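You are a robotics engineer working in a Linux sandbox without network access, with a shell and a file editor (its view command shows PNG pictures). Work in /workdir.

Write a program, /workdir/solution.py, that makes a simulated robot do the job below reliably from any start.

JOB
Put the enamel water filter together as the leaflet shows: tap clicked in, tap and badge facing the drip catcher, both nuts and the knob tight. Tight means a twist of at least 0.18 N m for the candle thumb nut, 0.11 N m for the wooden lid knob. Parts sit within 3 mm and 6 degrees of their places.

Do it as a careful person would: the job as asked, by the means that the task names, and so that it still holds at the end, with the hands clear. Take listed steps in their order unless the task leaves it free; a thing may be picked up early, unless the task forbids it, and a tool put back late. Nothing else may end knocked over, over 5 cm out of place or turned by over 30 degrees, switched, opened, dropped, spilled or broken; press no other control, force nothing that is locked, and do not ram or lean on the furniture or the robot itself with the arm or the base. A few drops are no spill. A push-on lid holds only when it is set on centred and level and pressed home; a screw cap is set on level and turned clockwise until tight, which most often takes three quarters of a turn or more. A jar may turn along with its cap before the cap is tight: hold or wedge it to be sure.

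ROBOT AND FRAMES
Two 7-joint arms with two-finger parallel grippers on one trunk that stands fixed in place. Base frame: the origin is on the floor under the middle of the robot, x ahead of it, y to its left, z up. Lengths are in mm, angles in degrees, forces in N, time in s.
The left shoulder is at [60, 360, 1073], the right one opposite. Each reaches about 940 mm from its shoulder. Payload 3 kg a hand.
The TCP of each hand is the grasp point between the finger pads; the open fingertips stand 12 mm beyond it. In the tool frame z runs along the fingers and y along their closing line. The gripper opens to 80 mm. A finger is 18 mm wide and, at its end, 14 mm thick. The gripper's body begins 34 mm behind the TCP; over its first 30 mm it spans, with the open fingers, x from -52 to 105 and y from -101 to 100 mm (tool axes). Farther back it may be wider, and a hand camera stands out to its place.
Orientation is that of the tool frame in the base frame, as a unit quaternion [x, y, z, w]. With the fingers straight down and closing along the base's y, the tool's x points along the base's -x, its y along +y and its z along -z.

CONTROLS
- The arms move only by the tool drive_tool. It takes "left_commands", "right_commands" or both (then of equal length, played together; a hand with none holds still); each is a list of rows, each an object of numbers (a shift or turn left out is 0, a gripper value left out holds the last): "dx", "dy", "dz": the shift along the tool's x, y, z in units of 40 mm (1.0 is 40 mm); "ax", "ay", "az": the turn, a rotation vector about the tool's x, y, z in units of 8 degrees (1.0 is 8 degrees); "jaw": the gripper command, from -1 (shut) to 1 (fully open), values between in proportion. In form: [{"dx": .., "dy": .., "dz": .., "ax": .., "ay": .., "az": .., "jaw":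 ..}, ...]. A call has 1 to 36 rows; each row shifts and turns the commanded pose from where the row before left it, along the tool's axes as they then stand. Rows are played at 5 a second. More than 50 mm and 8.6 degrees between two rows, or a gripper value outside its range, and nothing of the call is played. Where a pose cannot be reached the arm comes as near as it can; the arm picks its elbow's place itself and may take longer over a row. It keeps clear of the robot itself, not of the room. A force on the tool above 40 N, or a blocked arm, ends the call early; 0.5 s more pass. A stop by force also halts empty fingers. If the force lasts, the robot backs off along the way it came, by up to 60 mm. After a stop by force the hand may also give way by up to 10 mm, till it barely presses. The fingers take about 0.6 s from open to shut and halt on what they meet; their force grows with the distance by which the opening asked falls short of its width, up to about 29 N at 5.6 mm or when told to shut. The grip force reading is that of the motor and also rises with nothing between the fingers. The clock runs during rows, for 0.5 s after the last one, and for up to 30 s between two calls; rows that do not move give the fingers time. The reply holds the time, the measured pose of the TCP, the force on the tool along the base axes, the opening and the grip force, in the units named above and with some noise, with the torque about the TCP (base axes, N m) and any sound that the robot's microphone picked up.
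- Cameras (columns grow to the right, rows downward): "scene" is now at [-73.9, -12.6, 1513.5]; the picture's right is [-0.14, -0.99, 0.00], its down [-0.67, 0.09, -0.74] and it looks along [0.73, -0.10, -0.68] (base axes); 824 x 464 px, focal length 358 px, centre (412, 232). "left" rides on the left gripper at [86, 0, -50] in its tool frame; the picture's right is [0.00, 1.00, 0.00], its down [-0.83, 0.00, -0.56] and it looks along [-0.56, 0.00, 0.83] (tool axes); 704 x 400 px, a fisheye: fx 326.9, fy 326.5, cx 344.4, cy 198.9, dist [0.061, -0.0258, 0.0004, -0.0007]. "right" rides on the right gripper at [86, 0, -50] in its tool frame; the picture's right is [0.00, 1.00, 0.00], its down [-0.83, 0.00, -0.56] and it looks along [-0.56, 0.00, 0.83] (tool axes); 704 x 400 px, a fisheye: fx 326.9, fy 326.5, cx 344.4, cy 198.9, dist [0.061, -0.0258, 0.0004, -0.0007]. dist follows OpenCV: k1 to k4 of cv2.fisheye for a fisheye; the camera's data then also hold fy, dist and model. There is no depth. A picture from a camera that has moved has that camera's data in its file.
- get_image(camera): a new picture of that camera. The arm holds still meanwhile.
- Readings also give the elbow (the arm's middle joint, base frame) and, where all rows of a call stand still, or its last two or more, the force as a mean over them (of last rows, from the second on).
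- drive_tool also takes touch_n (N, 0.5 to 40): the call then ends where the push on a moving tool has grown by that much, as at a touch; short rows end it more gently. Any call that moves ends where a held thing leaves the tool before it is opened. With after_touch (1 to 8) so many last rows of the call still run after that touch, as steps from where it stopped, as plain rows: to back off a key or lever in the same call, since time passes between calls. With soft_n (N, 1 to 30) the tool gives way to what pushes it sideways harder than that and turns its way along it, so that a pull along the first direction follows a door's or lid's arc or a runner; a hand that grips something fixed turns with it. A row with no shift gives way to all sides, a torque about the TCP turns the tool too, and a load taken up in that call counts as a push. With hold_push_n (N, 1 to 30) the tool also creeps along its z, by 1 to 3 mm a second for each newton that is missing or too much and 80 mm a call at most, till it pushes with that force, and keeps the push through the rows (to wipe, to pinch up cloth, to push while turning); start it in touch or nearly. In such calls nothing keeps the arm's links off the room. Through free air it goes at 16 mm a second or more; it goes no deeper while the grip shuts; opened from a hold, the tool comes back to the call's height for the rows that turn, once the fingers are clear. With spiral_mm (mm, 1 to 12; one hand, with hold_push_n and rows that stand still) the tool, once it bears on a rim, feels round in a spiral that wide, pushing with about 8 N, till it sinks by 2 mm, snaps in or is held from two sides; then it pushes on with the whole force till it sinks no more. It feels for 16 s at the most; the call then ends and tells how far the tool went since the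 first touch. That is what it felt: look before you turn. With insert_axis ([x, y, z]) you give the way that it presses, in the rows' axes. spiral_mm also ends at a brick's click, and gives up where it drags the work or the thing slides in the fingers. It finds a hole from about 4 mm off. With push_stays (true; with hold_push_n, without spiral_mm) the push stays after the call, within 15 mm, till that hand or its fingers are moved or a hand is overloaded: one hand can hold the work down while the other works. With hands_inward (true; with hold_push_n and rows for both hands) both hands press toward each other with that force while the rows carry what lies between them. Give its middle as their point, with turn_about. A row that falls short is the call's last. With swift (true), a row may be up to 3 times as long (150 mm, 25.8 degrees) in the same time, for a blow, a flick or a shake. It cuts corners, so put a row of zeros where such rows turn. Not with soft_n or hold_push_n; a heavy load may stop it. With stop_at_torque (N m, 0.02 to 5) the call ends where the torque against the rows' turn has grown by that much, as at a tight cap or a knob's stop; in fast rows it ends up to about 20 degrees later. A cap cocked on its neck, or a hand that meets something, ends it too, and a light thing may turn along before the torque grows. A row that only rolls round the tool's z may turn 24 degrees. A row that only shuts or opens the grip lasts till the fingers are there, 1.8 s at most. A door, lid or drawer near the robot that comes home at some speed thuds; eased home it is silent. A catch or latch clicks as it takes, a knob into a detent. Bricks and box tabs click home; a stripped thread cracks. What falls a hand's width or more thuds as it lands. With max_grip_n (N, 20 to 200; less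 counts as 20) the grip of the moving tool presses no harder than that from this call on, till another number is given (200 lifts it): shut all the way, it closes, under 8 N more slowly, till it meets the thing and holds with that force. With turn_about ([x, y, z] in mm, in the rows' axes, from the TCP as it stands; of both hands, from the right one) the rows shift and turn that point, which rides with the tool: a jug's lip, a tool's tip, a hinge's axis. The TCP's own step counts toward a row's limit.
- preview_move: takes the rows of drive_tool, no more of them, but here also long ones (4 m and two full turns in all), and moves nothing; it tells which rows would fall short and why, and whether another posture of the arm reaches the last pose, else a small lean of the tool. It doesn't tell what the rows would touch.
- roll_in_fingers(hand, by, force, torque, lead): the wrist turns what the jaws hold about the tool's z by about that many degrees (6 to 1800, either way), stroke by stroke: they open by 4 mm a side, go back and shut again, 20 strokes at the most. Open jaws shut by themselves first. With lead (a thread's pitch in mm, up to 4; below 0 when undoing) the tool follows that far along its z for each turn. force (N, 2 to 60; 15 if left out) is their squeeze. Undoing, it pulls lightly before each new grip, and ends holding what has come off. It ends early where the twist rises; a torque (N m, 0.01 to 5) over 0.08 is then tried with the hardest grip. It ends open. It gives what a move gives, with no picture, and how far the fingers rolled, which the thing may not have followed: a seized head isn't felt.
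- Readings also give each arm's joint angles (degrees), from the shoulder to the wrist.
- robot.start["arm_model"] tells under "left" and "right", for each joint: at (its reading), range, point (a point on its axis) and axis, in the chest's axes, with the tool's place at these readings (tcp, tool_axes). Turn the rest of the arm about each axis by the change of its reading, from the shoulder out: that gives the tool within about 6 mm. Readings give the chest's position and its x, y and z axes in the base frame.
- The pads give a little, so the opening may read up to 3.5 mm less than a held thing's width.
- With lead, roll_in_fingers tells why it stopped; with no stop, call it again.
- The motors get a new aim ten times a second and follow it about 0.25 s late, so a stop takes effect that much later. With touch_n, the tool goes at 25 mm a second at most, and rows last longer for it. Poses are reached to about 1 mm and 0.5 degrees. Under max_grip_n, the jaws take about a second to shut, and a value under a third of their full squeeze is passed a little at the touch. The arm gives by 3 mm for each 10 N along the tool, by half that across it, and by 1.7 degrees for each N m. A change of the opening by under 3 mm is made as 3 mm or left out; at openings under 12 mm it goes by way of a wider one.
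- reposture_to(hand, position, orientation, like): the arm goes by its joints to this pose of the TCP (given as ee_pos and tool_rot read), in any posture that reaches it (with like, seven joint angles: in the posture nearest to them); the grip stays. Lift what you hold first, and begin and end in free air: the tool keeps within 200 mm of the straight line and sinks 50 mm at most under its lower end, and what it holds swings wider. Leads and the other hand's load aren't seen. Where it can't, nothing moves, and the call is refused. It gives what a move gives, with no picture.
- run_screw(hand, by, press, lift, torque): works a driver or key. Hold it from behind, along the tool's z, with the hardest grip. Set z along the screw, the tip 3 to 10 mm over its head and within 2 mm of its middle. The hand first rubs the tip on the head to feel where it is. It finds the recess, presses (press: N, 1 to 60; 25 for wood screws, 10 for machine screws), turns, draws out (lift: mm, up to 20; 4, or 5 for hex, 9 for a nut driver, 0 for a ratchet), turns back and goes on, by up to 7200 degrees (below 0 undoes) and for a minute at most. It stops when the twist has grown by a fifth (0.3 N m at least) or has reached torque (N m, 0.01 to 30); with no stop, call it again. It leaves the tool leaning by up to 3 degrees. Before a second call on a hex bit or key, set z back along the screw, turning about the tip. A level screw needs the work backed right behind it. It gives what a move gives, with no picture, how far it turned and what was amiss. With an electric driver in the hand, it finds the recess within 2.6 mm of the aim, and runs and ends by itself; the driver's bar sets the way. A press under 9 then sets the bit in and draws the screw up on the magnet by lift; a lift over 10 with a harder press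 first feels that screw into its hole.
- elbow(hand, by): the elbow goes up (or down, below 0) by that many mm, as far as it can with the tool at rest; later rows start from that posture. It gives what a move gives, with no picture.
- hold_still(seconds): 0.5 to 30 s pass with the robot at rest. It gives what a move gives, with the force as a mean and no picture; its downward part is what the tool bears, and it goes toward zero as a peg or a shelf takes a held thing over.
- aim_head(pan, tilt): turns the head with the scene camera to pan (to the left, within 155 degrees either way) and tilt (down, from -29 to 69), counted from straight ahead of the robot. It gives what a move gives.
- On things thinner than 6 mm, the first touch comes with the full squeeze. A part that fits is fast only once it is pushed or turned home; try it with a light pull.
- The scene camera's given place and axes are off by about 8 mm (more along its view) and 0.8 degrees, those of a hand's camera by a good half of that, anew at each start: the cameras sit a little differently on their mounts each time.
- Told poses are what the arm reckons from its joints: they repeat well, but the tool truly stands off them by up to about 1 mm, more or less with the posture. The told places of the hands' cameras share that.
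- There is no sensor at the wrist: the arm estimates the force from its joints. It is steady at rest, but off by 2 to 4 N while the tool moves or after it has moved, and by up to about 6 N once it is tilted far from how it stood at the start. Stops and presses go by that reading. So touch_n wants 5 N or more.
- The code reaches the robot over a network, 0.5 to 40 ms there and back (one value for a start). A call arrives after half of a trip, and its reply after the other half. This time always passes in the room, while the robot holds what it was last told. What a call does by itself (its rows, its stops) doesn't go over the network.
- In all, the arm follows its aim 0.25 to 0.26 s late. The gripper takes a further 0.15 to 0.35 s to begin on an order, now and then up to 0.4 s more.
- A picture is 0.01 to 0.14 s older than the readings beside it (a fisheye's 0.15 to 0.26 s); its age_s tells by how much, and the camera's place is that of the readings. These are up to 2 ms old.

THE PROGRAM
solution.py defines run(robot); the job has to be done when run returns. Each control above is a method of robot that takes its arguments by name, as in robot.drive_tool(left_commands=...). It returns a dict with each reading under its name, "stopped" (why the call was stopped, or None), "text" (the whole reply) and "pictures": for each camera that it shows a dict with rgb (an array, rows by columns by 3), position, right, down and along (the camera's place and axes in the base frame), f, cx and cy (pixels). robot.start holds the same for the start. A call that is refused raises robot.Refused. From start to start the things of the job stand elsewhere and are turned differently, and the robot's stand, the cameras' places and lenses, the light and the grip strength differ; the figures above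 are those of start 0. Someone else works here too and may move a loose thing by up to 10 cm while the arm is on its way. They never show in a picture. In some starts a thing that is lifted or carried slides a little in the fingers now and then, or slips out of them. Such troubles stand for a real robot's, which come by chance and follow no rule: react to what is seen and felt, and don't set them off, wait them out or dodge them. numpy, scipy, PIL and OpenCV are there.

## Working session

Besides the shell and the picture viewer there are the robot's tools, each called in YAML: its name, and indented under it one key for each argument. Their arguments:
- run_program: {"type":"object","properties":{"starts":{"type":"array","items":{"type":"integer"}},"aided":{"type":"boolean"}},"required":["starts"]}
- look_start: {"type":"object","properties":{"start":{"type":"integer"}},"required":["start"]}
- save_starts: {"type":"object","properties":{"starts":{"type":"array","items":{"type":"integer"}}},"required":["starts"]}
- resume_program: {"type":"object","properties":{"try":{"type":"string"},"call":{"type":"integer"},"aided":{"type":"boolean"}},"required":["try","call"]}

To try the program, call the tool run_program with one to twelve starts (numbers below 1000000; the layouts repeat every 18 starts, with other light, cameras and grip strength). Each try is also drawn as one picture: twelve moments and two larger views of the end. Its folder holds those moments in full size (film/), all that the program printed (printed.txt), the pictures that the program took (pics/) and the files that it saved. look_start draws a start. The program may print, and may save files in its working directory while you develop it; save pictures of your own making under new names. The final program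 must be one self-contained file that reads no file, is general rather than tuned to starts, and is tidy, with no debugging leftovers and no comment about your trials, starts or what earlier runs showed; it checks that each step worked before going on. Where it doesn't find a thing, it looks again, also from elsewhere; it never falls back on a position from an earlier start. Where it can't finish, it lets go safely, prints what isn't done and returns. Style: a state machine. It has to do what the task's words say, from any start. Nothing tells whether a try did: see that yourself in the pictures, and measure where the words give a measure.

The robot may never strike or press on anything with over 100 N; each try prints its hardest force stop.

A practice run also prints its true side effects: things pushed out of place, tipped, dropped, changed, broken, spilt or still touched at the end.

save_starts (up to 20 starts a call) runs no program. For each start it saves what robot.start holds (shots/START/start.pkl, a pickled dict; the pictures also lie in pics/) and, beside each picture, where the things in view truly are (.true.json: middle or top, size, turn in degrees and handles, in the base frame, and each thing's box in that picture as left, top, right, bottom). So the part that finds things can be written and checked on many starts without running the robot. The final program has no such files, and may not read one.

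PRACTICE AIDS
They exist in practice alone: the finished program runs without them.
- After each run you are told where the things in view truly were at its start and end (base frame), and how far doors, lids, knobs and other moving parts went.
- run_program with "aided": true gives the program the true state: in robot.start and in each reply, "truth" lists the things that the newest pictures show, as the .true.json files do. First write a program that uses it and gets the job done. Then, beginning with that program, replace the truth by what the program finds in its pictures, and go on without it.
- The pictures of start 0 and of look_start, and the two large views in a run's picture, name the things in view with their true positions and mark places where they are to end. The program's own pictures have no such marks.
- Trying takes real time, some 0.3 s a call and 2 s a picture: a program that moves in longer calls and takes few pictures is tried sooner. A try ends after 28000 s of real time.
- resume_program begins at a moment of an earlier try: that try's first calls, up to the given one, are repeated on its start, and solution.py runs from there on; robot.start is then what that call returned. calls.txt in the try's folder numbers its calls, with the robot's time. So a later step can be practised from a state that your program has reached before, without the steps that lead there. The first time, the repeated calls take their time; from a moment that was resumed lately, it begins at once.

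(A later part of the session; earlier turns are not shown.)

```bash
cd /workdir && cat src/g_work.py
```

```text
# ---------------------------------------------------------------- handling

SURVEY = (((580, 500, 1090), 0), ((700, 480, 980), -70), ((700, 120, 980), 70), ((600, 200, 1090), 0))


class Worker:
    """Looks, fetches and sets down; raises Setback where something does not work out."""

    def __init__(self, robot):
        self.arms = [Arm(robot, "left"), Arm(robot, "right")]
        self.scene = Scene()
        self.planner = Planner(self.scene, self.arms)
        self.busy = None

    def other(self, arm):
        return self.arms[arm is self.arms[0]]

    def go(self, arm, *targets, **options):
        arrived = arm.move(*targets, **options)
        self.check_load(arm)
        if not arrived:
            raise Setback(f"the {arm.side} hand stopped on its way: {arm.stopped or 'it fell short'}")

    def check_load(self, arm):
        part = arm.load
        if part:
            part.pose = arm.pose @ arm.hold
            if not arm.grips(part.kind):
                part.land()
                arm.load = None
                raise Slip(f"the {part.kind.name} is no longer in the fingers")

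    def travel(self, arm, target):
        """Takes the hand to a pose round whatever is in the way; an idle other hand parks first."""
        other = self.other(arm)
        if target is not arm.home and not other.load and not other.way_out:
            self.park(other)
        way = self.planner.route(arm, target)
        if not way:
            raise Setback(f"there is no free way for the {arm.side} hand")
        arm.way_out = None
        for stage in (way[:-1], way[-1:]) if dives(way) else (way,):
            self.go(arm, *stage, speed=CARRY if arm.load else FAST)
            arm.aim, self.busy = arm.pose, arm
            if stage[-1] is not target or not arm.load:
                arm.unwind()

    def park(self, arm):
        if arm.aim.distance_to(arm.home) > 20:
            self.travel(arm, arm.home)

    def look(self, arm):
        view = arm.look()
        self.check_load(arm)
        self.scene.notice(view, *(each.load for each in self.arms))
        return view

    def survey(self, shift):
        """Pictures of the whole table by both hands, from poses moved by shift."""
        views = []
        for arm in self.arms:
            arm.jaws(80)
            for (x, y, z), yaw in SURVEY:
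                pose = hand(np.array([x, y * arm.sign, z]) + shift, yaw * arm.sign)
                if self.planner.effort(arm, pose, 0, 80, ()) < 3:
                    self.travel(arm, pose)
                    views.append(arm.look())
            if not self.scene.known():
                views[-1].balance()
        return views

    def view_filter(self, top, back=110.0, rise=90.0, arm=None, yaw=0.0, leans=(0, 10, 20)):
        """A picture of the filter from in front of its top part and above it."""
        arm, stand = arm or self.busy, self.scene.stand.pose
        point = at_height(stand(SEAT) - back * heading(stand.yaw + yaw), top.pose.p[2] + top.kind.height + rise)
        poses = [pinch(point, stand.yaw + yaw, lean) for lean in leans]
        self.travel(arm, min(poses, key=lambda pose: round(arm.strain(pose), 0)))
        return self.look(arm)

    def measure_filter(self):
        """Measures how the stand and the pots on it sit and face; tells whether all of that showed."""
        scene = self.scene
        tank, chamber = scene.tank, scene.chamber
        top = max((part for part in scene.parts if part.placed), key=lambda part: part.pose.p[2] + part.kind.height)
        marks = [(tank, scene.tap, TAP.mark) if scene.tap.placed else (tank, tank, TANK.mark)]
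        if chamber.placed:
            marks.append((chamber, chamber, BADGE))
        upper = marks[-1][0]
        self.busy.jaws(80)
        above = self.view_filter(top, 110, 60)
        for yaw in (0, 20, -20):
            front = self.view_filter(upper, 192, 16, yaw=yaw, leans=[20])
            shown = scene.follow(scene.stand, [above, front])
            if not scene.lid.placed:
                scene.follow(upper, [above, front])
            for pot, part, shape in marks:
                shown &= scene.follow_turn(pot, part, shape, [front])
            if shown:
                return True
        return False

    def locate(self, part, arm):
        """Measures a part from where the hand is, else from higher up."""
        for _ in range(3):
            views = [self.look(arm)]
            if self.scene.follow(part, views) or (not part.placed and self.scene.search(part, views, 130)):
                if part.kind is KNOB and fit(KNOB_HOLE, part.pose, views, (1, 1, 0, 0, 0, 0), (4, 2)).support > 0.5:
                    part.kind = UPTURNED_KNOB
                    raise Setback("the lid knob is upside down")
                return
            self.travel(arm, arm.aim.shifted(Z * 70))
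        raise Setback(f"the {part.kind.name} is not where it was seen last")

    def reach_for(self, part, plan):
        """Brings the open fingers to the plan's grip; tells whether things still lie as the plan needs."""
        arm, planned = plan.arm, part.pose
        arm.jaws(part.kind.gape)
        self.travel(arm, (planned @ plan.grip).shifted(Z * HOVER))
        self.locate(part, arm)
        grip = part.pose @ plan.grip
        if (part.pose.distance_to(planned) > 10 or part.pose.angle_to(planned) > 8
                or self.planner.gaps(arm, [grip], part.kind.gape, self.scene.under(part))[0] < -1):
            return False
        arm.way_out = grip.shifted(Z * HOVER)
        self.go(arm, arm.way_out, speed=SLOW)
        down = arm.move(grip, speed=CREEP, touch_n=10) or arm.pose.p[2] < grip.p[2] + 3
        if down and part.on_table and part.kind is not TAP:
            found = self.scene.sight(part, [self.look(arm)], part.kind.held if part.kind in POTS else None)
            if found.good and (found.support > 0.85 or found.pose.distance_to(part.pose) < 3):
                part.pose = Pose.level(at_height(found.pose.p, TABLE), found.pose.yaw)
            down = grip.distance_to(part.pose @ plan.grip) < 6
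        if down:
            arm.settle(part.pose @ plan.grip)
        else:
            self.back_off(arm)
        return down

    def lift(self, part, plan):
        """Shuts the fingers on a part, which squares it to them, and lifts it; a pot that slides far is set back."""
        arm, origin, placed = plan.arm, part.pose, part.placed
        arm.jaws(0)
        if not arm.grips(part.kind):
            arm.jaws(part.kind.gape)
            raise Setback(f"the fingers did not close on the {part.kind.name}")
        if part.on_table:
            part.source = origin
        part.set(origin, False)
        hold, down = arm.pose.inverse() @ origin, arm.aim
        up = hold.R[:, 2]
        hold = Pose(0 * Z, turn(unit(np.cross(Y, up)), np.degrees(np.arcsin(up @ Y)))) @ hold
        arm.hold = arm.first_hold = hold.shifted(-Y * hold(plan.grip.p)[1])
        arm.load = part
        self.go(arm, down.shifted(Z * 35), speed=SLOW)
        if part.kind not in POTS:
            return True
        if self.check_hold(arm, self.look(arm)) and np.linalg.norm(arm.hold(plan.grip.p)) < 10:
            return True
        print(f"the {part.kind.name} has slid in the fingers and is taken anew")
        self.lower(arm, down, 0)
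        self.let_go(arm, part, origin, placed)
        self.back_off(arm)
        return False

    def fetch(self, part, choose):
        """Picks the part up by the Plan that choose() gives, and gives that plan; None without one."""
        for _ in range(5):
            plan = choose()
            if not plan:
                return None
            if self.reach_for(part, plan) and self.lift(part, plan):
                return plan
        raise Setback(f"the fingers got no hold of the {part.kind.name}")

    def check_hold(self, arm, view):
        """Measures how the load sits in the fingers, slid or not; tells whether it showed there."""
        part = arm.load
        frame, screens = hand(arm.pose.p, hand_angles(arm.pose)[0]), self.scene.screens(part)
        slides = {}
        for slide in range(0, 28 if part.kind in POTS else 12, 4):
            if slide < 12 or not any(found.good for found in slides):
                start = (arm.pose @ arm.first_hold).shifted(-Z * slide)
                for reaches in ((14, 7, 3, 2), (5, 3, 2)):
                    slides[fit(part.kind.held, start, [view], part.kind.play, reaches, screens, frame)] = slide
        found = max(slides, key=lambda each: each.merit - slides[each] / 4)
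        if found.support > 0.5 and found.hits >= 12:
            arm.hold, part.pose = arm.pose.inverse() @ found.pose, found.pose
        return found.support > 0.35 or found.expected < 30

    def align(self, arm, base, place, height):
        """Brings the load to height over its place on base, by what one picture shows of both.

        Gives the tool's pose with the load in that place.
        """
        for _ in range(4):
            view = self.look(arm)
            if not self.check_hold(arm, view):
                raise Setback(f"the {arm.load.kind.name} has shifted in the fingers")
            spread = (3, 3, 1.5, 0, 0, 2 if base.kind in (STAND, CHAMBER) else 0)
            found = self.scene.sight(base, [view], base.kind.seat, spread)
            if found.expected >= 40 and found.support < 0.3:
                raise Setback(f"the {base.kind.name} is not where it was seen last")
            target = (found.pose if found.good else base.pose) @ place @ arm.hold.inverse()
            if found.good:
                base.pose = Pose(at_height(found.pose.p, base.pose.p[2]), found.pose.R)
            above = target.shifted(Z * height)
            if flat(above.p - arm.pose.p) < 0.6 and abs(above.p[2] - arm.pose.p[2]) < 3:
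                break
            arm.settle(above)
        return target

    def lower(self, arm, target, beyond):
        """Feels its way down; gives how far above the target the hand has stopped."""
        arm.move(target.shifted(-Z * beyond), speed=FEEL, touch_n=9)
        self.check_load(arm)
        return arm.pose.p[2] - target.p[2]

    def let_go(self, arm, part, pose, placed):
        part.set(pose, placed)
        arm.load = None
        arm.jaws(max(part.kind.width + 12, 26))

    def back_off(self, arm):
        self.go(arm, arm.way_out, speed=SLOW)
        arm.way_out = None

    def put_on_table(self, arm, goal, anyhow=False):
        """Sets the load down at a goal; with anyhow, also where it meets something on the way down."""
        part, target = arm.load, goal @ arm.hold.inverse()
        self.travel(arm, target.shifted(Z * 35))
        doubt = 12 if part.kind is TAP or self.check_hold(arm, self.look(arm)) else 22
        target = goal @ arm.hold.inverse()
        arm.way_out = target.shifted(Z * HOVER)
        free = arm.move(target.shifted(Z * (doubt + 7)), speed=CREEP, touch_n=10)
        if not (free and self.lower(arm, target, 5) < doubt or anyhow):
            raise Setback(f"the {part.kind.name} has met something on its way down")
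        self.let_go(arm, part, goal, False)
        part.land()
        self.back_off(arm)
        self.locate(part, arm)

    def relay(self, part, target, useful=lambda pose: True):
        """Moves a part to a useful spot off the stand's way to target; tells whether there was a way."""
        def choose():
            for count in (4, 50):
                goals = [goal for goal in self.planner.spots(part, target, self.arms, count) if useful(goal[1])]
                if plan := self.planner.transfer(part, goals, TABLE + 35):
                    return plan

        plan = self.fetch(part, choose)
        if plan:
            self.put_on_table(plan.arm, plan.goal)
        return bool(plan)

    def bring(self, part, places, hover, grips=None):
        """Carries a part to hover mm over its base's origin, above one of the places (cost, pose).

        A part that no hand can take there at once is first put where one can, or has a
        neighbour moved away. Gives the arm and the place.
        """
        base, scene, kind = part.base, self.scene, part.kind

        def choose(start=None):
            goals = [(cost, base.pose @ place) for cost, place in places]
            return self.planner.transfer(part, goals, base.pose.p[2] + hover, grips, start=start)

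        @functools.cache
        def leads_on(x, y, yaw):
            return bool(choose(Pose.level([x, y, TABLE], yaw)))

        def useful(pose):
            return leads_on(*pose.p[:2], 0 if kind.round else round(pose.yaw) % 180)

        for _ in range(4):
            plan = self.fetch(part, choose)
            if plan:
                above = Pose(at_height(plan.goal.p, base.pose.p[2] + hover), plan.goal.R)
                self.travel(plan.arm, above @ plan.arm.hold.inverse())
                plan.arm.way_out = plan.arm.aim
                return plan.arm, base.pose.inverse() @ plan.goal
            if kind is TAP or not self.relay(part, scene.stand.pose, useful):
                others = scene.known(part, scene.stand, scene.tap, scene.rest)
                gaps = {each: each.gap(kind, part.pose) for each in others if not each.placed}
                if not any(self.relay(each, scene.stand.pose, lambda pose: part.gap(each.kind, pose) > 100)
                           for each in sorted(gaps, key=gaps.get) if gaps[each] < 100):
                    break
        raise Setback(f"no hand can take the {kind.name} to its place")

    def leave(self, arm):
        """Lowers the load straight down till it bears on something, and lets go of it there."""
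        part = arm.load
        arm.move(arm.aim.shifted(Z * (TABLE - 5 - part.pose.p[2])), speed=CREEP, touch_n=9)
        self.let_go(arm, part, arm.pose @ arm.hold, False)
        part.land()
        arm.way_out = arm.aim.shifted(Z * 45)
        self.back_off(arm)

    def discard(self, arm):
        """Puts what the hand holds back where it came from, else on a free spot, else straight down."""
        part, grip = arm.load, arm.hold.inverse()
        goals = [] if part.kind is TAP else self.planner.spots(part, self.scene.stand.pose, [arm])
        if all(other.gap(part.kind, part.source) > 3 for other in self.scene.known(part, self.scene.rest)):
            goals += [(0, pose) for pose in (spins(part.source) if part.kind.round else [part.source])]
        costs = [cost + self.planner.effort(arm, goal @ grip, HOVER, part.kind.gape, (part, self.scene.rest))
                 for cost, goal in goals]
        if min(costs, default=np.inf) < np.inf:
            self.put_on_table(arm, goals[np.argmin(costs)][1], True)
        else:
            self.leave(arm)
```

```bash
cd /workdir && cat src/d_find.py; ls runs | tail -8
```

```text
# ---------------------------------------------------------------- finding parts

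ASKEW = 2.2


@functools.cache
def stencil(region, yaw):
    """A patch's region, turned by yaw, as a filter that takes the mean over it."""
    x, y = np.meshgrid(*[np.arange(-70, 71) * CELL] * 2, indexing="ij")
    c, s, _ = heading(yaw)
    inside = region(c * x + s * y, c * y - s * x)
    reach = np.abs(np.argwhere(inside) - 70).max()
    return (inside / inside.sum())[70 - reach:71 + reach, 70 - reach:71 + reach].astype(np.float32)


def guesses(kind, view, count, lift=0):
    """The poses, lift mm over the table, at which the kind's colour patches suit a view best."""
    planes = [(weight * view.overhead(colour, lift + z), region) for colour, z, weight, region in kind.patches]
    scores = np.array([sum(cv2.filter2D(plane, -1, stencil(region, yaw), borderType=cv2.BORDER_CONSTANT)
                           for plane, region in planes) for yaw in kind.yaws])
    for _ in range(count):
        k, i, j = np.unravel_index(scores.argmax(), scores.shape)
        if scores[k, i, j] < 0.35:
            return
        yield Pose.level(GRID[i, j] + Z * lift, kind.yaws[k])
        near = int(np.clip(kind.radius / 2, 15, 40) / CELL)
        alike = np.abs(wrap(np.array(kind.yaws) - kind.yaws[k])) < 20
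        scores[alike, max(i - near, 0):i + near + 1, max(j - near, 0):j + near + 1] = 0


def find_mark(kind, pose, views, screens):
    """Fits a pot's yaw by its mark. Where none shows, the mark is taken to be on the hidden side."""
    def bare_wall(at):
        points, hiding = at(MARK_SPOTS[kind]), [*screens, *kind.mark.screens(at)]
        return sum(view.sample(view.masks[TEAL], view.project(points)) @ view.sees(points, hiding) for view in views)

    poses = [Pose.level(pose.p, yaw) for yaw in range(0, 360, 3)]
    matches = [[Match(kind.mark, p, view, 3, screens) for view in views] for p in poses]
    merits = np.array([sum(len(m.points) - 0.5 * m.expected for m in each) - 2 * bare_wall(p)
                       for p, each in zip(poses, matches)])
    merits += 0.1 * ndimage.gaussian_filter1d(merits, 10, mode="wrap")
    peaks = np.flatnonzero(merits == ndimage.maximum_filter1d(merits, 3, mode="wrap"))
    fits = [fit(kind.mark, poses[k], views, (1, 1, 0, 0, 0, 5), (5, 3, 2), screens)
            for k in peaks[np.argsort(-merits[peaks])][:8]]
    best = max(fits, key=lambda found: found.merit - 2 * bare_wall(found.pose))
    best.pose = Pose.level(pose.p, best.pose.yaw)
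    return best


def landmarks(views):
    """Sightings (part, view, its pose in that view alone) of the plainest parts, each seen often.

    A sighting's height is free, as the camera may be nearer or farther than it is told to be.
    """
    sightings = []
    for kind in (TANK, LID, STAND, CANDLE, SEAL, NUT, KNOB):
        seen = {}
        for view in views:
            for guess in guesses(kind, view, 3):
                found = fit(kind.shape, guess, [view], np.add(kind.spread, [0, 0, 8, 0, 0, 0]), (10, 8, 6, 4, 2))
                if found.good and found.hits >= 20:
                    foot = Pose.level(view.on_plane(view.project(found.pose.p), TABLE), found.pose.yaw)
                    part = next((p for p in seen if p.pose.distance_to(foot) < 32), None) or Part(kind)
                    part.pose = part.pose or foot
                    seen.setdefault(part, {})[view] = found.pose
        sightings += [(part, *item) for part in seen if len(seen[part]) >= 3 for item in seen[part].items()]
    return sightings


def calibrate(sightings):
    """Fits the cameras' mounts to the sightings and to the hands' own open pads.

    Each view may also be off a little by itself, as the told poses of an arm are.
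    """
    parts = list({part: None for part, _, _ in sightings})
    views = list({view: None for _, view, _ in sightings})
    lenses = list({view.lens: None for view in views})
    blocks = {item: slice(6 * k, 6 * k + 6) for k, item in enumerate(lenses + parts + views)}
    spread = np.concatenate([[8, 8, 12, 1, 1, 1]] * len(lenses) + [[0.6] * 3 + [0.04] * 3] * len(views))
    spread = np.insert(spread, 6 * len(lenses), np.concatenate([part.kind.spread for part in parts]) + 1e-4)
    origins = {part: part.pose for part in parts} | {view: view.tool for view in views}
    values = np.zeros(len(spread))
    for lens in lenses:
        values[blocks[lens]] = lens.mount

    def equations(part, match):
        view, rows = match.view, np.zeros((len(match.points), len(values)))
        pose = part.pose if part else view.tool
        rows[:, blocks[view.lens]] = -(match.slopes(pose, view.pose.p).reshape(-1, 3) @ view.pose.R).reshape(-1, 6)
        if part:
            rows[:, blocks[part]] = match.slopes(pose, pose.p)
            rows[:, blocks[view]] = -match.slopes(pose, view.tool.p)
        return np.c_[rows, match.errors(pose)]

    for reach in (None, 5, 3, 2):
        matches = [(part, Match(part.kind.shape, part.pose if reach else pose, view, reach or 2))
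                   for part, view, pose in sightings]
        matches += [(None, Match(PADS, view.tool, view, 2 * reach)) for view in views if reach]
        for scale in (reach, reach / 3, 0.5) if reach else (30, 10, 4, 2, 1):
            rows = np.vstack([equations(part, match) for part, match in matches])
            values += robust_step(rows[:, :-1], rows[:, -1], scale, values, spread)
            for lens in lenses:
                lens.mount = values[blocks[lens]].copy()
            for part in parts:
                part.pose = origins[part].nudged(values[blocks[part]])
            for view in views:
                view.tool = origins[view].nudged(values[blocks[view]])


class Scene:
    """All parts as they were last seen, and where the table is bare."""

    def __init__(self):
        self.stand, self.rest = Part(STAND), Part(REST)
        self.catcher, self.tank = Part(CATCHER, self.stand, Pose(FRAME)), Part(TANK, self.stand, Pose(SEAT))
        self.tap = Part(TAP, self.tank, Pose([-118.3, 0, 0]))
        self.chamber = Part(CHAMBER, self.tank, Pose(Z * 110))
        self.seals, self.candles = ([Part(kind, self.chamber, Pose([0, y, z])) for y in (ROD_OFFSET, -ROD_OFFSET)]
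                                    for kind, z in ((SEAL, 14), (CANDLE, 24)))
        self.nuts = [Part(NUT, candle, Pose(Z * CANDLE.height)) for candle in self.candles]
        self.lid = Part(LID, self.chamber, Pose(Z * 113))
        self.knob = Part(KNOB, self.lid, Pose(Z * 40))
        self.parts = [self.tank, self.chamber, self.stand, self.lid, *self.candles, self.knob,
                      *self.nuts, *self.seals, self.catcher, self.tap]
        self.bare, self.calibrated = np.zeros(GRID.shape[:2], bool), False

    def known(self, *but):
        return [part for part in (*self.parts, self.rest) if part.pose and part not in but]

    def under(self, part):
        """What lies between the fingers as they take a part."""
        return (part, self.rest) if part is self.tap else (part,)

    def copy(self):
        scene = Scene()
        for ours, theirs in zip((*self.parts, self.rest), (*scene.parts, scene.rest)):
            theirs.pose = ours.pose
        return scene

    def screens(self, *but):
        return [screen for part in self.known(*but) for screen in part.kind.shape.screens(part.pose)]

    def sight(self, part, views, shape=None, spread=None, start=None):
        """Fits the part near its known pose. Its height may give a little, as the camera's is unsure."""
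        spread = spread or (10, 10, 1.5, 0, 0, 0 if part.kind.round else 10)
        nearest = min(view.pose.distance_to(part.pose.shifted(Z * part.kind.height / 2)) for view in views)
        reach = float(np.clip(1800 / nearest, 6, 16))
        return fit(shape or part.kind.shape, start or part.pose, views, spread, (reach, reach / 2, 3, 2),
                   self.screens(part))

    def sight_on_base(self, part, views):
        """Fits a part that lies on its base, where it may also sit askew."""
        shape, spread = part.kind.fitted, (3, 3, 2, 2, 2, 0 if part.kind.round else 3)
        fits = [self.sight(part, views, shape, spread)]
        if not fits[0].good or fits[0].pose.tilt > ASKEW:
            level = Pose.level(at_height(part.pose.p, part.goal.p[2]), part.pose.yaw)
            starts = [level.nudged(np.r_[3 * Z, tilt * heading(side)]) for tilt in (3, 6) for side in range(0, 360, 30)]
            fits += [self.sight(part, views, shape, spread, start) for start in (level, *starts)]
        return max(fits, key=lambda found: found.merit)

    def follow(self, part, views):
        """Brings the part's pose up to date if it is near where it was; tells whether it is."""
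        level = part.placed or part.on_table
        found = self.sight(part, views) if level else self.sight_on_base(part, views)
        if found.good:
            part.pose = Pose.level(at_height(found.pose.p, part.pose.p[2]), found.pose.yaw) if level else found.pose
        return found.good

    def seek(self, part, kind, views, within, lift):
        """The best fit of a kind where no part but this one is, or None.

        With a lift it lies that far over the table, where the part rests on another one, maybe askew.
        """
        screens = self.screens(part)
        others = [other for other in self.known(*self.under(part)) if not other.stands_on(part)]
        spread = np.add(kind.spread, [0, 0, 5, 6, 6, 0]) if lift else kind.spread

        def possible(pose, slack):
            gap = min((other.gap(kind, pose) for other in others), default=np.inf)
            near = not part.pose or flat(pose.p - part.pose.p) < within
            return near and gap > -slack and (gap < 2 * slack or not lift)

        starts = [guess for view in views for guess in guesses(kind, view, 4, lift)]
        if self.tank.stands_on(part):
            starts = [part.pose.shifted([x, y, 0]) for x, y in itertools.product(range(-48, 49, 12), repeat=2)]
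        tried, fits = [], []
        for guess in starts:
            fresh = not any(guess.distance_to(t) < 8 and guess.angle_to(t) < 10 for t in tried)
            if fresh and possible(guess, 4 + lift):
                tried.append(guess)
                fits.append(fit(kind.shape, guess, views, spread, (10, 5, 3, 2), screens))
        return max((f for f in fits if f.good and possible(f.pose, 4)), key=lambda f: f.merit, default=None)

    def search(self, part, views, within=np.inf, lift=0, postures=()):
        """Seeks a part as it lay or in one of the postures; tells whether it was found.

        A round part keeps its yaw, and one that has tipped over is taken to have fallen away from its foot.
        """
        fits = {kind: self.seek(part, kind, views, within, lift) for kind in postures or [part.kind]}
        fits = {kind: found for kind, found in fits.items() if found}
        if not fits:
            return False
        kind = max(fits, key=lambda each: fits[each].hits - 0.75 * fits[each].expected)
        pose, spin = fits[kind].pose, 0
        if part.pose and kind.round:
            spin = part.pose.yaw - pose.yaw
        elif kind in RIGHTED:
            spin = 180 * (pose.inverse()(part.pose(-X * 300 * (kind is part.kind)))[0] > 0)
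        part.kind = kind
        part.set(pose @ Pose.level(0 * Z, spin), False)
        return True

    def find(self, part, views):
        """Seeks a loose part where it was, then anywhere on the table, then where it may have fallen."""
        if not part.pose:
            return self.search(part, views)
        return self.follow(part, views) or any(self.search(part, views, lift=lift, postures=part.postures)
                                               for lift in ((0, 7, 14) if part.source else (0,)))

    def notice(self, view, *but):
        """Seeks the loose parts that this view should show and does not."""
        for part in self.known(self.rest, *but):
            if not part.placed:
                found = self.sight(part, [view])
                if found.expected >= 30 and found.support < 0.35:
                    self.search(part, [view], 130)

    def find_yaw(self, pot, views):
        """Sets a pot's yaw by its mark; tells whether the mark showed."""
        found = find_mark(pot.kind, pot.pose, views, self.screens(pot))
        pot.pose = found.pose
        return found.hits >= 20 and found.support > 0.5

    def follow_turn(self, pot, part, shape, views):
        """Brings a pot's yaw up to date by a shape on a part that turns with it; tells whether that showed."""
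        axis, screens = Pose(pot.pose.p), self.screens(part)
        best = max((fit(shape, part.pose.nudged(np.r_[0 * Z, yaw * Z], axis), views, (1, 1, 1.5, 0, 0, 2),
                        (5, 3, 2), screens, axis) for yaw in range(-30, 31, 2)), key=lambda found: found.merit)
        shown = best.hits >= 20 and best.support > 0.45
        if shown:
            pot.pose = Pose.level(pot.pose.p, pot.pose.yaw + best.pose.yaw - part.pose.yaw)
        return shown

    def take_stock(self, views):
        """Finds all loose parts in a survey's views; gives those that did not show."""
        for _ in range(0 if self.calibrated else 2):
            sightings = landmarks(views)
            if len(sightings) < 10:
                return self.parts
            calibrate(sightings)
        missing = [part for part in self.parts if not part.placed and not self.find(part, views)]
        pots = [pot for pot in (self.tank, self.chamber) if pot not in missing and pot.on_table]
        if len(pots) == 2:
            poses = [pot.pose for pot in pots]
            poses.sort(key=lambda pose: max(find_mark(CHAMBER, pose, views, ()).merit, 0))
            self.tank.pose, self.chamber.pose = poses
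        for pot in pots:
            self.find_yaw(pot, views)
        self.rest.pose = self.rest.pose or self.tap.pose
        self.bare = np.max([view.overhead(PALE, 0) for view in views], 0) > 0.5
        self.calibrated |= not missing
        return missing
079_start4008
079_start4009
079_start4010
079_start4011
080_start4007
080_start4009
081_start4007
081_start4010
```

```bash
cd /workdir && for r in runs/081_*; do echo == $r; grep -n "BAD\|Not done\|no hand\|: the\|put together" $r/log.txt | tail -40; done; cat dev/x17.py
```

```text
== runs/081_start4007
33: 113  228 BAD 0
45: 139  267 BAD 1
47: 141  268 !! place_catcher: the drip catcher has shifted in the fingers
64: 193  368 BAD 2
74: 215  396 !! place_catcher: the drip catcher does not show in its place
88: 261  479 BAD 3
140: 392  640 !! place_catcher: no hand can take the drip catcher to its place
153: 422  690 !! place_catcher: no hand can take the drip catcher to its place
166: 452  750 !! place_catcher: no hand can take the drip catcher to its place
179: 482  810 !! place_catcher: no hand can take the drip catcher to its place
180: 483  833 !! Not done: tank, top chamber, lid, filter candle, filter candle, lid knob, thumb nut, thumb nut, candle seal, candle seal, drip catcher, tap
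== runs/081_start4010
17:  61  127 BAD 0
32:  99  180 BAD 1
40: 116  202 !! place_catcher: the drip catcher does not show in its place
54: 163  283 BAD 2
62: 178  303 !! place_catcher: the drip catcher does not show in its place
76: 223  385 BAD 3
106: 289  500 !! place_catcher: no hand can take the drip catcher to its place
119: 319  539 !! place_catcher: no hand can take the drip catcher to its place
132: 349  606 !! place_catcher: no hand can take the drip catcher to its place
145: 379  674 !! place_catcher: no hand can take the drip catcher to its place
146: 380  705 !! Not done: tank, top chamber, lid, filter candle, filter candle, lid knob, thumb nut, thumb nut, candle seal, candle seal, drip catcher, tap
def experiment(job):
    sc=job.scene; put=job.put; k=int(abs(job.arms[0].pose.p[1])*10)%3; n=[0]
    offs=[Pose([0,12,6]),Pose([-9,0,7]),Pose.level([0,-25,7],25),Pose([8,0,7])]
    def bad(arm,part,place,near):
        if n[0]<4:
            o=offs[n[0]]; _log('BAD',n[0]); n[0]+=1
            t=job.align(arm,part.base,place,near); t=part.base.pose@Pose(place.p)@o@Pose(-place.p)@part.base.pose.inverse()@t
            arm.settle(t.shifted(Z*near)); job.lower(arm,t,4)
        else: put(arm,part,place,near)
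    job.put=bad
    job.place_tank=lambda:None; job.place_tank.__name__='x'
    job.run()
```

```bash
cd /workdir && cat src/f_plan.py; cat src/c_parts.py | sed -n 1,130p
```

```text
# ---------------------------------------------------------------- planning

Plan = collections.namedtuple("Plan", "cost arm grip goal")
# The table's edges and the leaflets at its back bound the room for the work.
FRONT_X, SIDE_Y, LEAFLETS_X = 527.0, 520.0, 1005.0
# With the stand at this depth, both hands reach over the whole filter.
STAND_X = 662.0
# From this high over any grip the fingertips clear a standing candle.
HOVER = 78.0


def spins(pose):
    return [pose @ Pose.level(0 * Z, yaw) for yaw in range(0, 360, 15)]


def dives(way):
    """Whether a way ends with a long descent, before which the elbow can be unwound."""
    return len(way) > 1 and way[-2].p[2] > way[-1].p[2] + 30


class Planner:
    """Chooses ways, grips and places that keep the arms clear of the scene."""

    def __init__(self, scene, arms):
        self.scene, self.arms = scene, arms
        self.immovable = {scene.tap, scene.rest}

    def gaps(self, arm, poses, opening, but=(), loaded=False, since=None):
        """For each pose, how near the arm (with its load, if loaded) comes to anything."""
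        spheres = np.array([arm.body(pose, opening, since) for pose in poses])
        gaps = np.minimum(LEAFLETS_X - spheres[..., 0], spheres[..., 2] - TABLE)
        gaps[:, :2 * len(FINGER)] = np.inf
        if loaded:
            cloud = np.array([(pose @ arm.hold)(arm.load.kind.cloud) for pose in poses])
            spheres = np.hstack([spheres, np.pad(cloud, ((0, 0), (0, 0), (0, 1)))])
            gaps = np.hstack([gaps, np.full(cloud.shape[:2], np.inf)])
        centres, radii = spheres[..., :3], spheres[..., 3]
        for part in self.scene.known(*but):
            near = np.linalg.norm((centres - part.pose.p)[..., :2], axis=-1) < part.kind.radius + radii + 40
            if near.any():
                gaps[near] = np.minimum(gaps[near], part.distance(centres[near]))
        return (gaps - radii).min(1)

    def room(self, points, part):
        """How much of the table is free for a part below these points; tall things take up more of it."""
        below = points * (X + Y) + Z * (TABLE + 10)
        return np.min([other.distance(below) - other.kind.height / 6 for other in self.scene.known(part)], 0)

    def peril(self, points, load):
        """How bad these points are for a load: the higher, the nearer other things or an edge, the worse."""
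        height = np.minimum(points[:, 2] - TABLE, 240)
        scatter = 30 + load.kind.radius + height / 3
        room = np.maximum(self.room(points, load), 0)
        edge = np.minimum(points[:, 0] - FRONT_X, SIDE_Y - np.abs(points[:, 1]))
        return height / 90 + np.maximum(scatter - room, 0) / 40 + np.maximum(60 + height / 3 - edge, 0) / 15

    def ways(self, arm, target):
        """Ways to a target over, round or past things; a load may also go low at first."""
        start = arm.aim

        def exits(pose, z):
            inward = unit(at_height(arm.shoulder - pose.p, 0))
            return [Pose(at_height(pose.p + pull * inward, z), pose.R) for pull in (0, 60, 130)]

        leads = [start.shifted(far * heading(side)) for far in (60, 130, 210, 300) for side in range(0, 360, 30)]
        leads = [lead for lead in leads if arm.load and arm.strain(lead) < 3
                 and self.gaps(arm, [lead], arm.opening, [arm.load], True)[0] > 10]
        low = max(start.p[2], target.p[2])
        yield [target]
        for z in (low, low + 15, *range(int(low) + 40, 1170, 50)):
            for last in exits(target, z):
                for first in exits(start, z):
                    middle = arm.between(first, last, 1e3, 1e3)[0]
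                    yield [first, last, target]
                    yield [first, Pose([540, (first.p[1] + last.p[1]) / 2, z], middle.R), last, target]
                for lead in leads:
                    yield [lead, Pose(at_height(lead.p, z), lead.R), last, target]

    def route(self, arm, target):
        """The waypoints of a short, roomy and safe way to the target, or None."""
        start, load = arm.aim, arm.load

        def price(way):
            points = np.array([pose(arm.hold.p) if load else pose.p for pose in (start, *way)])
            passed = np.linspace(points[:-1], points[1:], 7).reshape(-1, 3)
            extra = self.peril(passed, load).reshape(7, -1).mean(0) if load else 0
            return np.sum(np.linalg.norm(np.diff(points, axis=0), axis=1) * (1 + extra))

        first_gap, last_gap = self.gaps(arm, [start, target], arm.opening, [load], bool(load))
        least = min(3.0, first_gap - 0.5, max(last_gap - 0.5, 0))
        best_cost, best = np.inf, None
        for cost, way in sorted(((price(way), way) for way in self.ways(arm, target)), key=lambda each: each[0]):
            if cost > best_cost:
                break
            legs = [arm.between(a, b, 20, 10) for a, b in zip([start, *way], way)]
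            cost += 30 * max(arm.strain(pose) for pose in sum(legs, [])[len(way) > 1:])
            fresh = [start] * (len(way) - 1) + [way[-2] if dives(way) else start]
            for leg, since in zip(legs, fresh):
                if cost < best_cost:
                    gaps = self.gaps(arm, leg, arm.opening, [load], bool(load), since)
                    cost += 4 * np.maximum(30 - gaps, 0).sum() if gaps.min() > least else np.inf
            if cost < best_cost:
                best_cost, best = cost, way
        return best

    def effort(self, arm, pose, rise, opening, but):
        """How awkward it is to come down by rise to a pose: 0 at best, inf if it cannot be done."""
        strain = max(arm.strain(pose, 4), arm.strain(pose.shifted(Z * rise), 4))
        if strain == np.inf:
            return strain
        gap = self.gaps(arm, [pose.shifted(Z * rise * s) for s in (0, 0.3, 0.65, 1)], opening, but).min()
        lean = np.linalg.norm(hand_angles(pose)[1])
        return strain + 20 / gap + lean / 20 if gap > 1.5 else np.inf

    def transfer(self, part, goals, hover_z, grips=None, arms=None, start=None):
        """The easiest Plan that takes the part (from start) to one of the goals (cost, pose), or None."""
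        kind, start = part.kind, start or part.pose
        picks = [(self.effort(arm, start @ grip, HOVER, kind.gape, self.scene.under(part)), arm, grip)
                 for arm in arms or self.arms for grip in grips or kind.grips]
        best, efforts = Plan(np.inf, None, None, None), {}
        for cost, arm, grip in sorted(picks, key=lambda pick: pick[0]):
            for extra, goal in goals:
                if cost + extra < best.cost:
                    pose = goal @ grip
                    key = (arm, *np.round(pose.p, 1), *np.round(pose.R.ravel(), 2))
                    if key not in efforts:
                        efforts[key] = self.effort(arm, pose, hover_z - goal.p[2], kind.width + 12, (part,))
                    if cost + extra + efforts[key] < best.cost:
                        best = Plan(cost + extra + efforts[key], arm, grip, goal)
        return best if best.arm else None

    def sweep(self, target):
        """The poses that the stand passes on its way to a target."""
        start = self.scene.stand.pose
        return [Pose.level(start.p + s * (target.p - start.p), start.yaw + s * wrap(target.yaw - start.yaw))
                for s in np.linspace(0.2, 1, 5)]

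    def can_take(self, part, limit=np.inf):
        """Whether some hand gets at a part with less than that effort."""
        return any(self.effort(arm, part.pose @ grip, HOVER, part.kind.gape, self.scene.under(part)) < limit
                   for grip in part.kind.grips for arm in self.arms)

    def shut_in(self, part, target):
        """Whether the filter, standing at the target and built up to this part, keeps the hands from it."""
        if part.kind is REST or part.gap(STAND, target) > 130:
            return False
        future = self.scene.copy()
        future.stand.pose = target
        for pot in (future.tank, future.chamber)[:{CATCHER: 0, TANK: 0, TAP: 1, CHAMBER: 1}.get(part.kind, 2)]:
            pot.set(pot.goal, True)
        return not Planner(future, self.arms).can_take(future.parts[self.scene.parts.index(part)], 6)

    def in_way(self, target):
        """The loose parts that the stand would hit on its way to a target, or shut in there."""
        stand = self.scene.stand

        def hit(part):
            least = min(14, part.gap(STAND, stand.pose) - 1)
            return any(part.gap(STAND, pose) < least for pose in self.sweep(target))

        return [part for part in self.scene.known(stand)
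                if hit(part) or (self.shut_in(part, target) and self.can_take(part))]

    def stand_target(self):
        """Where both hands reach all of the filter, with the fewest parts to be moved aside."""
        scene = self.scene
        side = 0.2 * np.mean([part.pose.p[1] for part in scene.known() if part.kind.radius < 30])
        burdens, cornered = {LID: 5, TANK: 5, CHAMBER: 5, CANDLE: 2}, not self.can_take(scene.catcher)
        best_cost, best = np.inf, None
        for cost, y, yaw in sorted((((y - side) / 45) ** 2 + abs(yaw) / 15, y, yaw)
                                   for y in range(-140, 141, 10) for yaw in (-6, 0, 6)):
            if cost < best_cost:
                target = Pose.level([STAND_X, y, TABLE], yaw)
                for part in self.in_way(target):
                    cost += 100 if part in self.immovable else burdens.get(part.kind, 1)
                cost += 50 * (cornered and self.shut_in(scene.catcher, target))
                if cost < best_cost:
                    best_cost, best = cost, target
        return best

    def spots(self, part, target, arms, count=4):
        """Goals (cost, pose) at count spots for each arm: on the bare table and off the stand's way."""
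        scene, kind = self.scene, part.kind
        cells = GRID[::6, ::6].reshape(-1, 3)
        room = CELL * ndimage.distance_transform_edt(np.pad(scene.bare, 1))[1:-1:6, 1:-1:6].ravel() + 20
        room = np.minimum(room, self.room(cells, part))
        for pose in self.sweep(target):
            room = np.minimum(room, STAND.distance(pose, cells + Z * 10))
        room = np.minimum(room, np.linalg.norm((cells - target(SEAT))[:, :2], axis=1) - 130) - kind.radius
        costs = 80 / np.clip(room, 1, 80) + np.linalg.norm(cells - part.pose.p, axis=1) / 400
        costs += np.maximum(FRONT_X + 110 - cells[:, 0], 0) / 40
        goals = []
        for arm in arms:
            span = np.linalg.norm((cells - arm.shoulder)[:, :2], axis=1)
            usable = (room > 20) & (span > 520) & (span < 740) & (np.abs(cells[:, 1]) < 550 - kind.radius)
            for _ in range(count):
                if usable.any():
                    k = np.where(usable, costs, np.inf).argmin()
                    goals += [(costs[k], pose) for pose in spins(Pose.level(cells[k], part.pose.yaw))]
                    usable &= np.linalg.norm(cells - cells[k], axis=1) > 50
        return goals


# ---------------------------------------------------------------- the parts

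DOWN = np.diag([-1.0, 1.0, -1.0])
RIM_RADIUS, POT_HEIGHT, ROD_OFFSET, ROD_TOP = 83.6, 120.0, 39.0, 108.0
SEAT, FRAME = np.array([42.8, 0, 66.0]), np.array([-102.7, 0, 14.0])
STEM_HEIGHT, SOCKET_MOUTH = 34.2, 104.4
POT_WALL = (0 * Z, 83.0, 116.0)
HUNG = (1, 1, 3, 3, 2, 1)


def hand(p, yaw, lean=(0, 0, 0)):
    """A tool pose with the fingers down, then swung by |lean| degrees toward lean.

    At yaw 0 the fingers close along the base's y and the camera looks along its x.
    """
    return Pose(p, turn(np.cross(lean, Z)) @ turn(Z, yaw) @ DOWN)


def hand_angles(pose):
    """The yaw and lean of hand() for a tool pose."""
    fingers = pose.R[:, 2]
    lean = unit(at_height(fingers, 0)) * np.degrees(np.arctan2(flat(fingers), -fingers[2]))
    return azimuth((turn(np.cross(Z, lean)) @ pose.R @ DOWN)[:, 0]), lean


def pinch(p, yaw, lean=0.0):
    """A tool pose whose fingers close along a level line."""
    return hand(p, yaw, lean * heading(yaw))


def outside(*excess):
    """Signed distance to a solid, from the excess over each of its bounds."""
    excess = np.stack(excess)
    return np.linalg.norm(np.maximum(excess, 0), axis=0) + np.minimum(excess.max(0), 0)


class Drum:
    """An upright cylinder or tube."""

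    def __init__(self, radius, low, high, bore=-1e3, x=0.0, y=0.0):
        self.radius, self.low, self.high, self.bore, self.centre = radius, low, high, bore, [x, y, 0]

    def distance(self, points):
        r, z = np.linalg.norm((points - self.centre)[:, :2], axis=1), points[:, 2]
        return outside(np.maximum(r - self.radius, self.bore - r), np.maximum(self.low - z, z - self.high))

    def cloud(self):
        ring = heading(np.linspace(0, 360, 8 + int(self.radius / 4), endpoint=False)) * self.radius
        heights = np.linspace(self.low, self.high, 2 + int((self.high - self.low) / 40))
        core = Z * heights.mean() + X * max(self.bore + self.radius, 0) / 2
        return np.vstack([ring + Z * z for z in heights] + [core]) + self.centre


class Block:
    def __init__(self, low, high):
        self.low, self.high = np.array(low, float), np.array(high, float)

    def distance(self, points):
        return outside(*np.maximum(self.low - points, points - self.high).T)

    def cloud(self):
        spans = [np.linspace(a, b, 2 + int((b - a) / 30)) for a, b in zip(self.low, self.high)]
        return np.array([*itertools.product(*spans), (self.low + self.high) / 2])


def annulus(inner, outer, centre=0.0):
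    return lambda x, y: (np.hypot(x - centre, y) >= inner) & (np.hypot(x - centre, y) <= outer)


def oblong(half_x, half_y, hole=(0, 0), centre=0.0):
    return lambda x, y: ((np.abs(x - centre) <= half_x) & (np.abs(y) <= half_y)
                         & ((np.abs(x - centre) >= hole[0]) | (np.abs(y) >= hole[1])))


class Kind:
    """What all parts of one kind share. Its frame has the origin under the part's middle.

    patches (colour, height, weight, region) tell how it looks from afar, at each of yaws; shape
    holds its edges and solids its bulk. grips are tool poses on it, to which the jaws come at gape and
    where they read width. held holds the edges that show from a grip, fitted those that show in its
    place, mark those that tell its yaw there, and seat those by which the next part is aimed. play is
    how far it may slide and swing in the fingers.
    """

    def __init__(self, name, shape, solids, patches=(), yaws=(0,), grips=(), width=0.0, gape=None,
                 held=None, fitted=None, mark=None, seat=None, play=(0.6, 0.3, 3, 1, 1, 0.3)):
        self.name, self.shape, self.solids, self.patches = name, shape, solids, patches
        self.yaws, self.grips, self.width, self.play = yaws, grips, width, play
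        self.held, self.fitted, self.mark, self.seat = held or shape, fitted or shape, mark, seat or shape
        self.cloud = np.vstack([solid.cloud() for solid in solids])
        self.radius, self.height = np.linalg.norm(self.cloud[:, :2], axis=1).max(), self.cloud[:, 2].max()
        self.round = len(yaws) == 1
        self.spread = SLIDE if self.round else SLIDE_TURN
        self.gape = gape or min(width + 26, 70)

    def distance(self, pose, points):
        local = pose.inverse()(points)
        return np.min([solid.distance(local) for solid in self.solids], 0)


def round_grips(height, leans):
    return [pinch(Z * max(height, 13.5 + abs(lean) / 12), yaw, lean)
            for yaw in range(0, 360, 15) for lean in leans]


def rolling_grips(points, leans=(0, 24, -46)):
    return [pinch(point, yaw, lean) for point in points for yaw in (0, 180) for lean in leans]


def puck_kind(name, radius, height, hole, colour, width, grip_height):
    """A small round part. Held, it may stand out against its own colour, so any edge counts then."""
    def outline(channel, count):
        shape = Shape((0 * Z, radius - 1.5, height - 1))
        shape.rim(radius, height, 1, channel, 1.3).rim(radius, 0, -1, channel, 1.3)
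        return shape.ring(hole, height, -1, channel, count=count) if hole else shape

    patches = [(colour, height, 1, annulus(hole + 2, radius - 2)), (colour, height / 2, -1, annulus(25, 31))]
    return Kind(name, outline(colour, 12), [Drum(radius, 0, height)], patches, width=width, held=outline(ANY, 20),
                play=(0.4, 0.3, 3, 0, 0, 0), grips=round_grips(grip_height, (0, 20, -20, -35, -50)))


def candle_kind():
    shape = Shape((0 * Z, 21, 69)).rim(22.75, 72, 1, BLUE, 1).rim(22.75, 66, -1, BLUE, 1).rim(22.75, 0, -1, BLUE, 1)
    seat = Shape(*shape.cups).rim(22.75, 72, 1, BLUE, 1, 96).rod(Z * 73, Z * 83, 3.9, ANY, step=1)
    patches = [(BLUE, 72, 1, annulus(12, 21)), (BLUE, 69, -1, annulus(29, 35))]
    return Kind("filter candle", shape.ring(4.75, 72, -1, BLUE, count=12), [Drum(22.75, 0, 72)], patches,
                grips=round_grips(68, (0, 20, -20, 35, -35, -50)), width=42.7, seat=seat)
```

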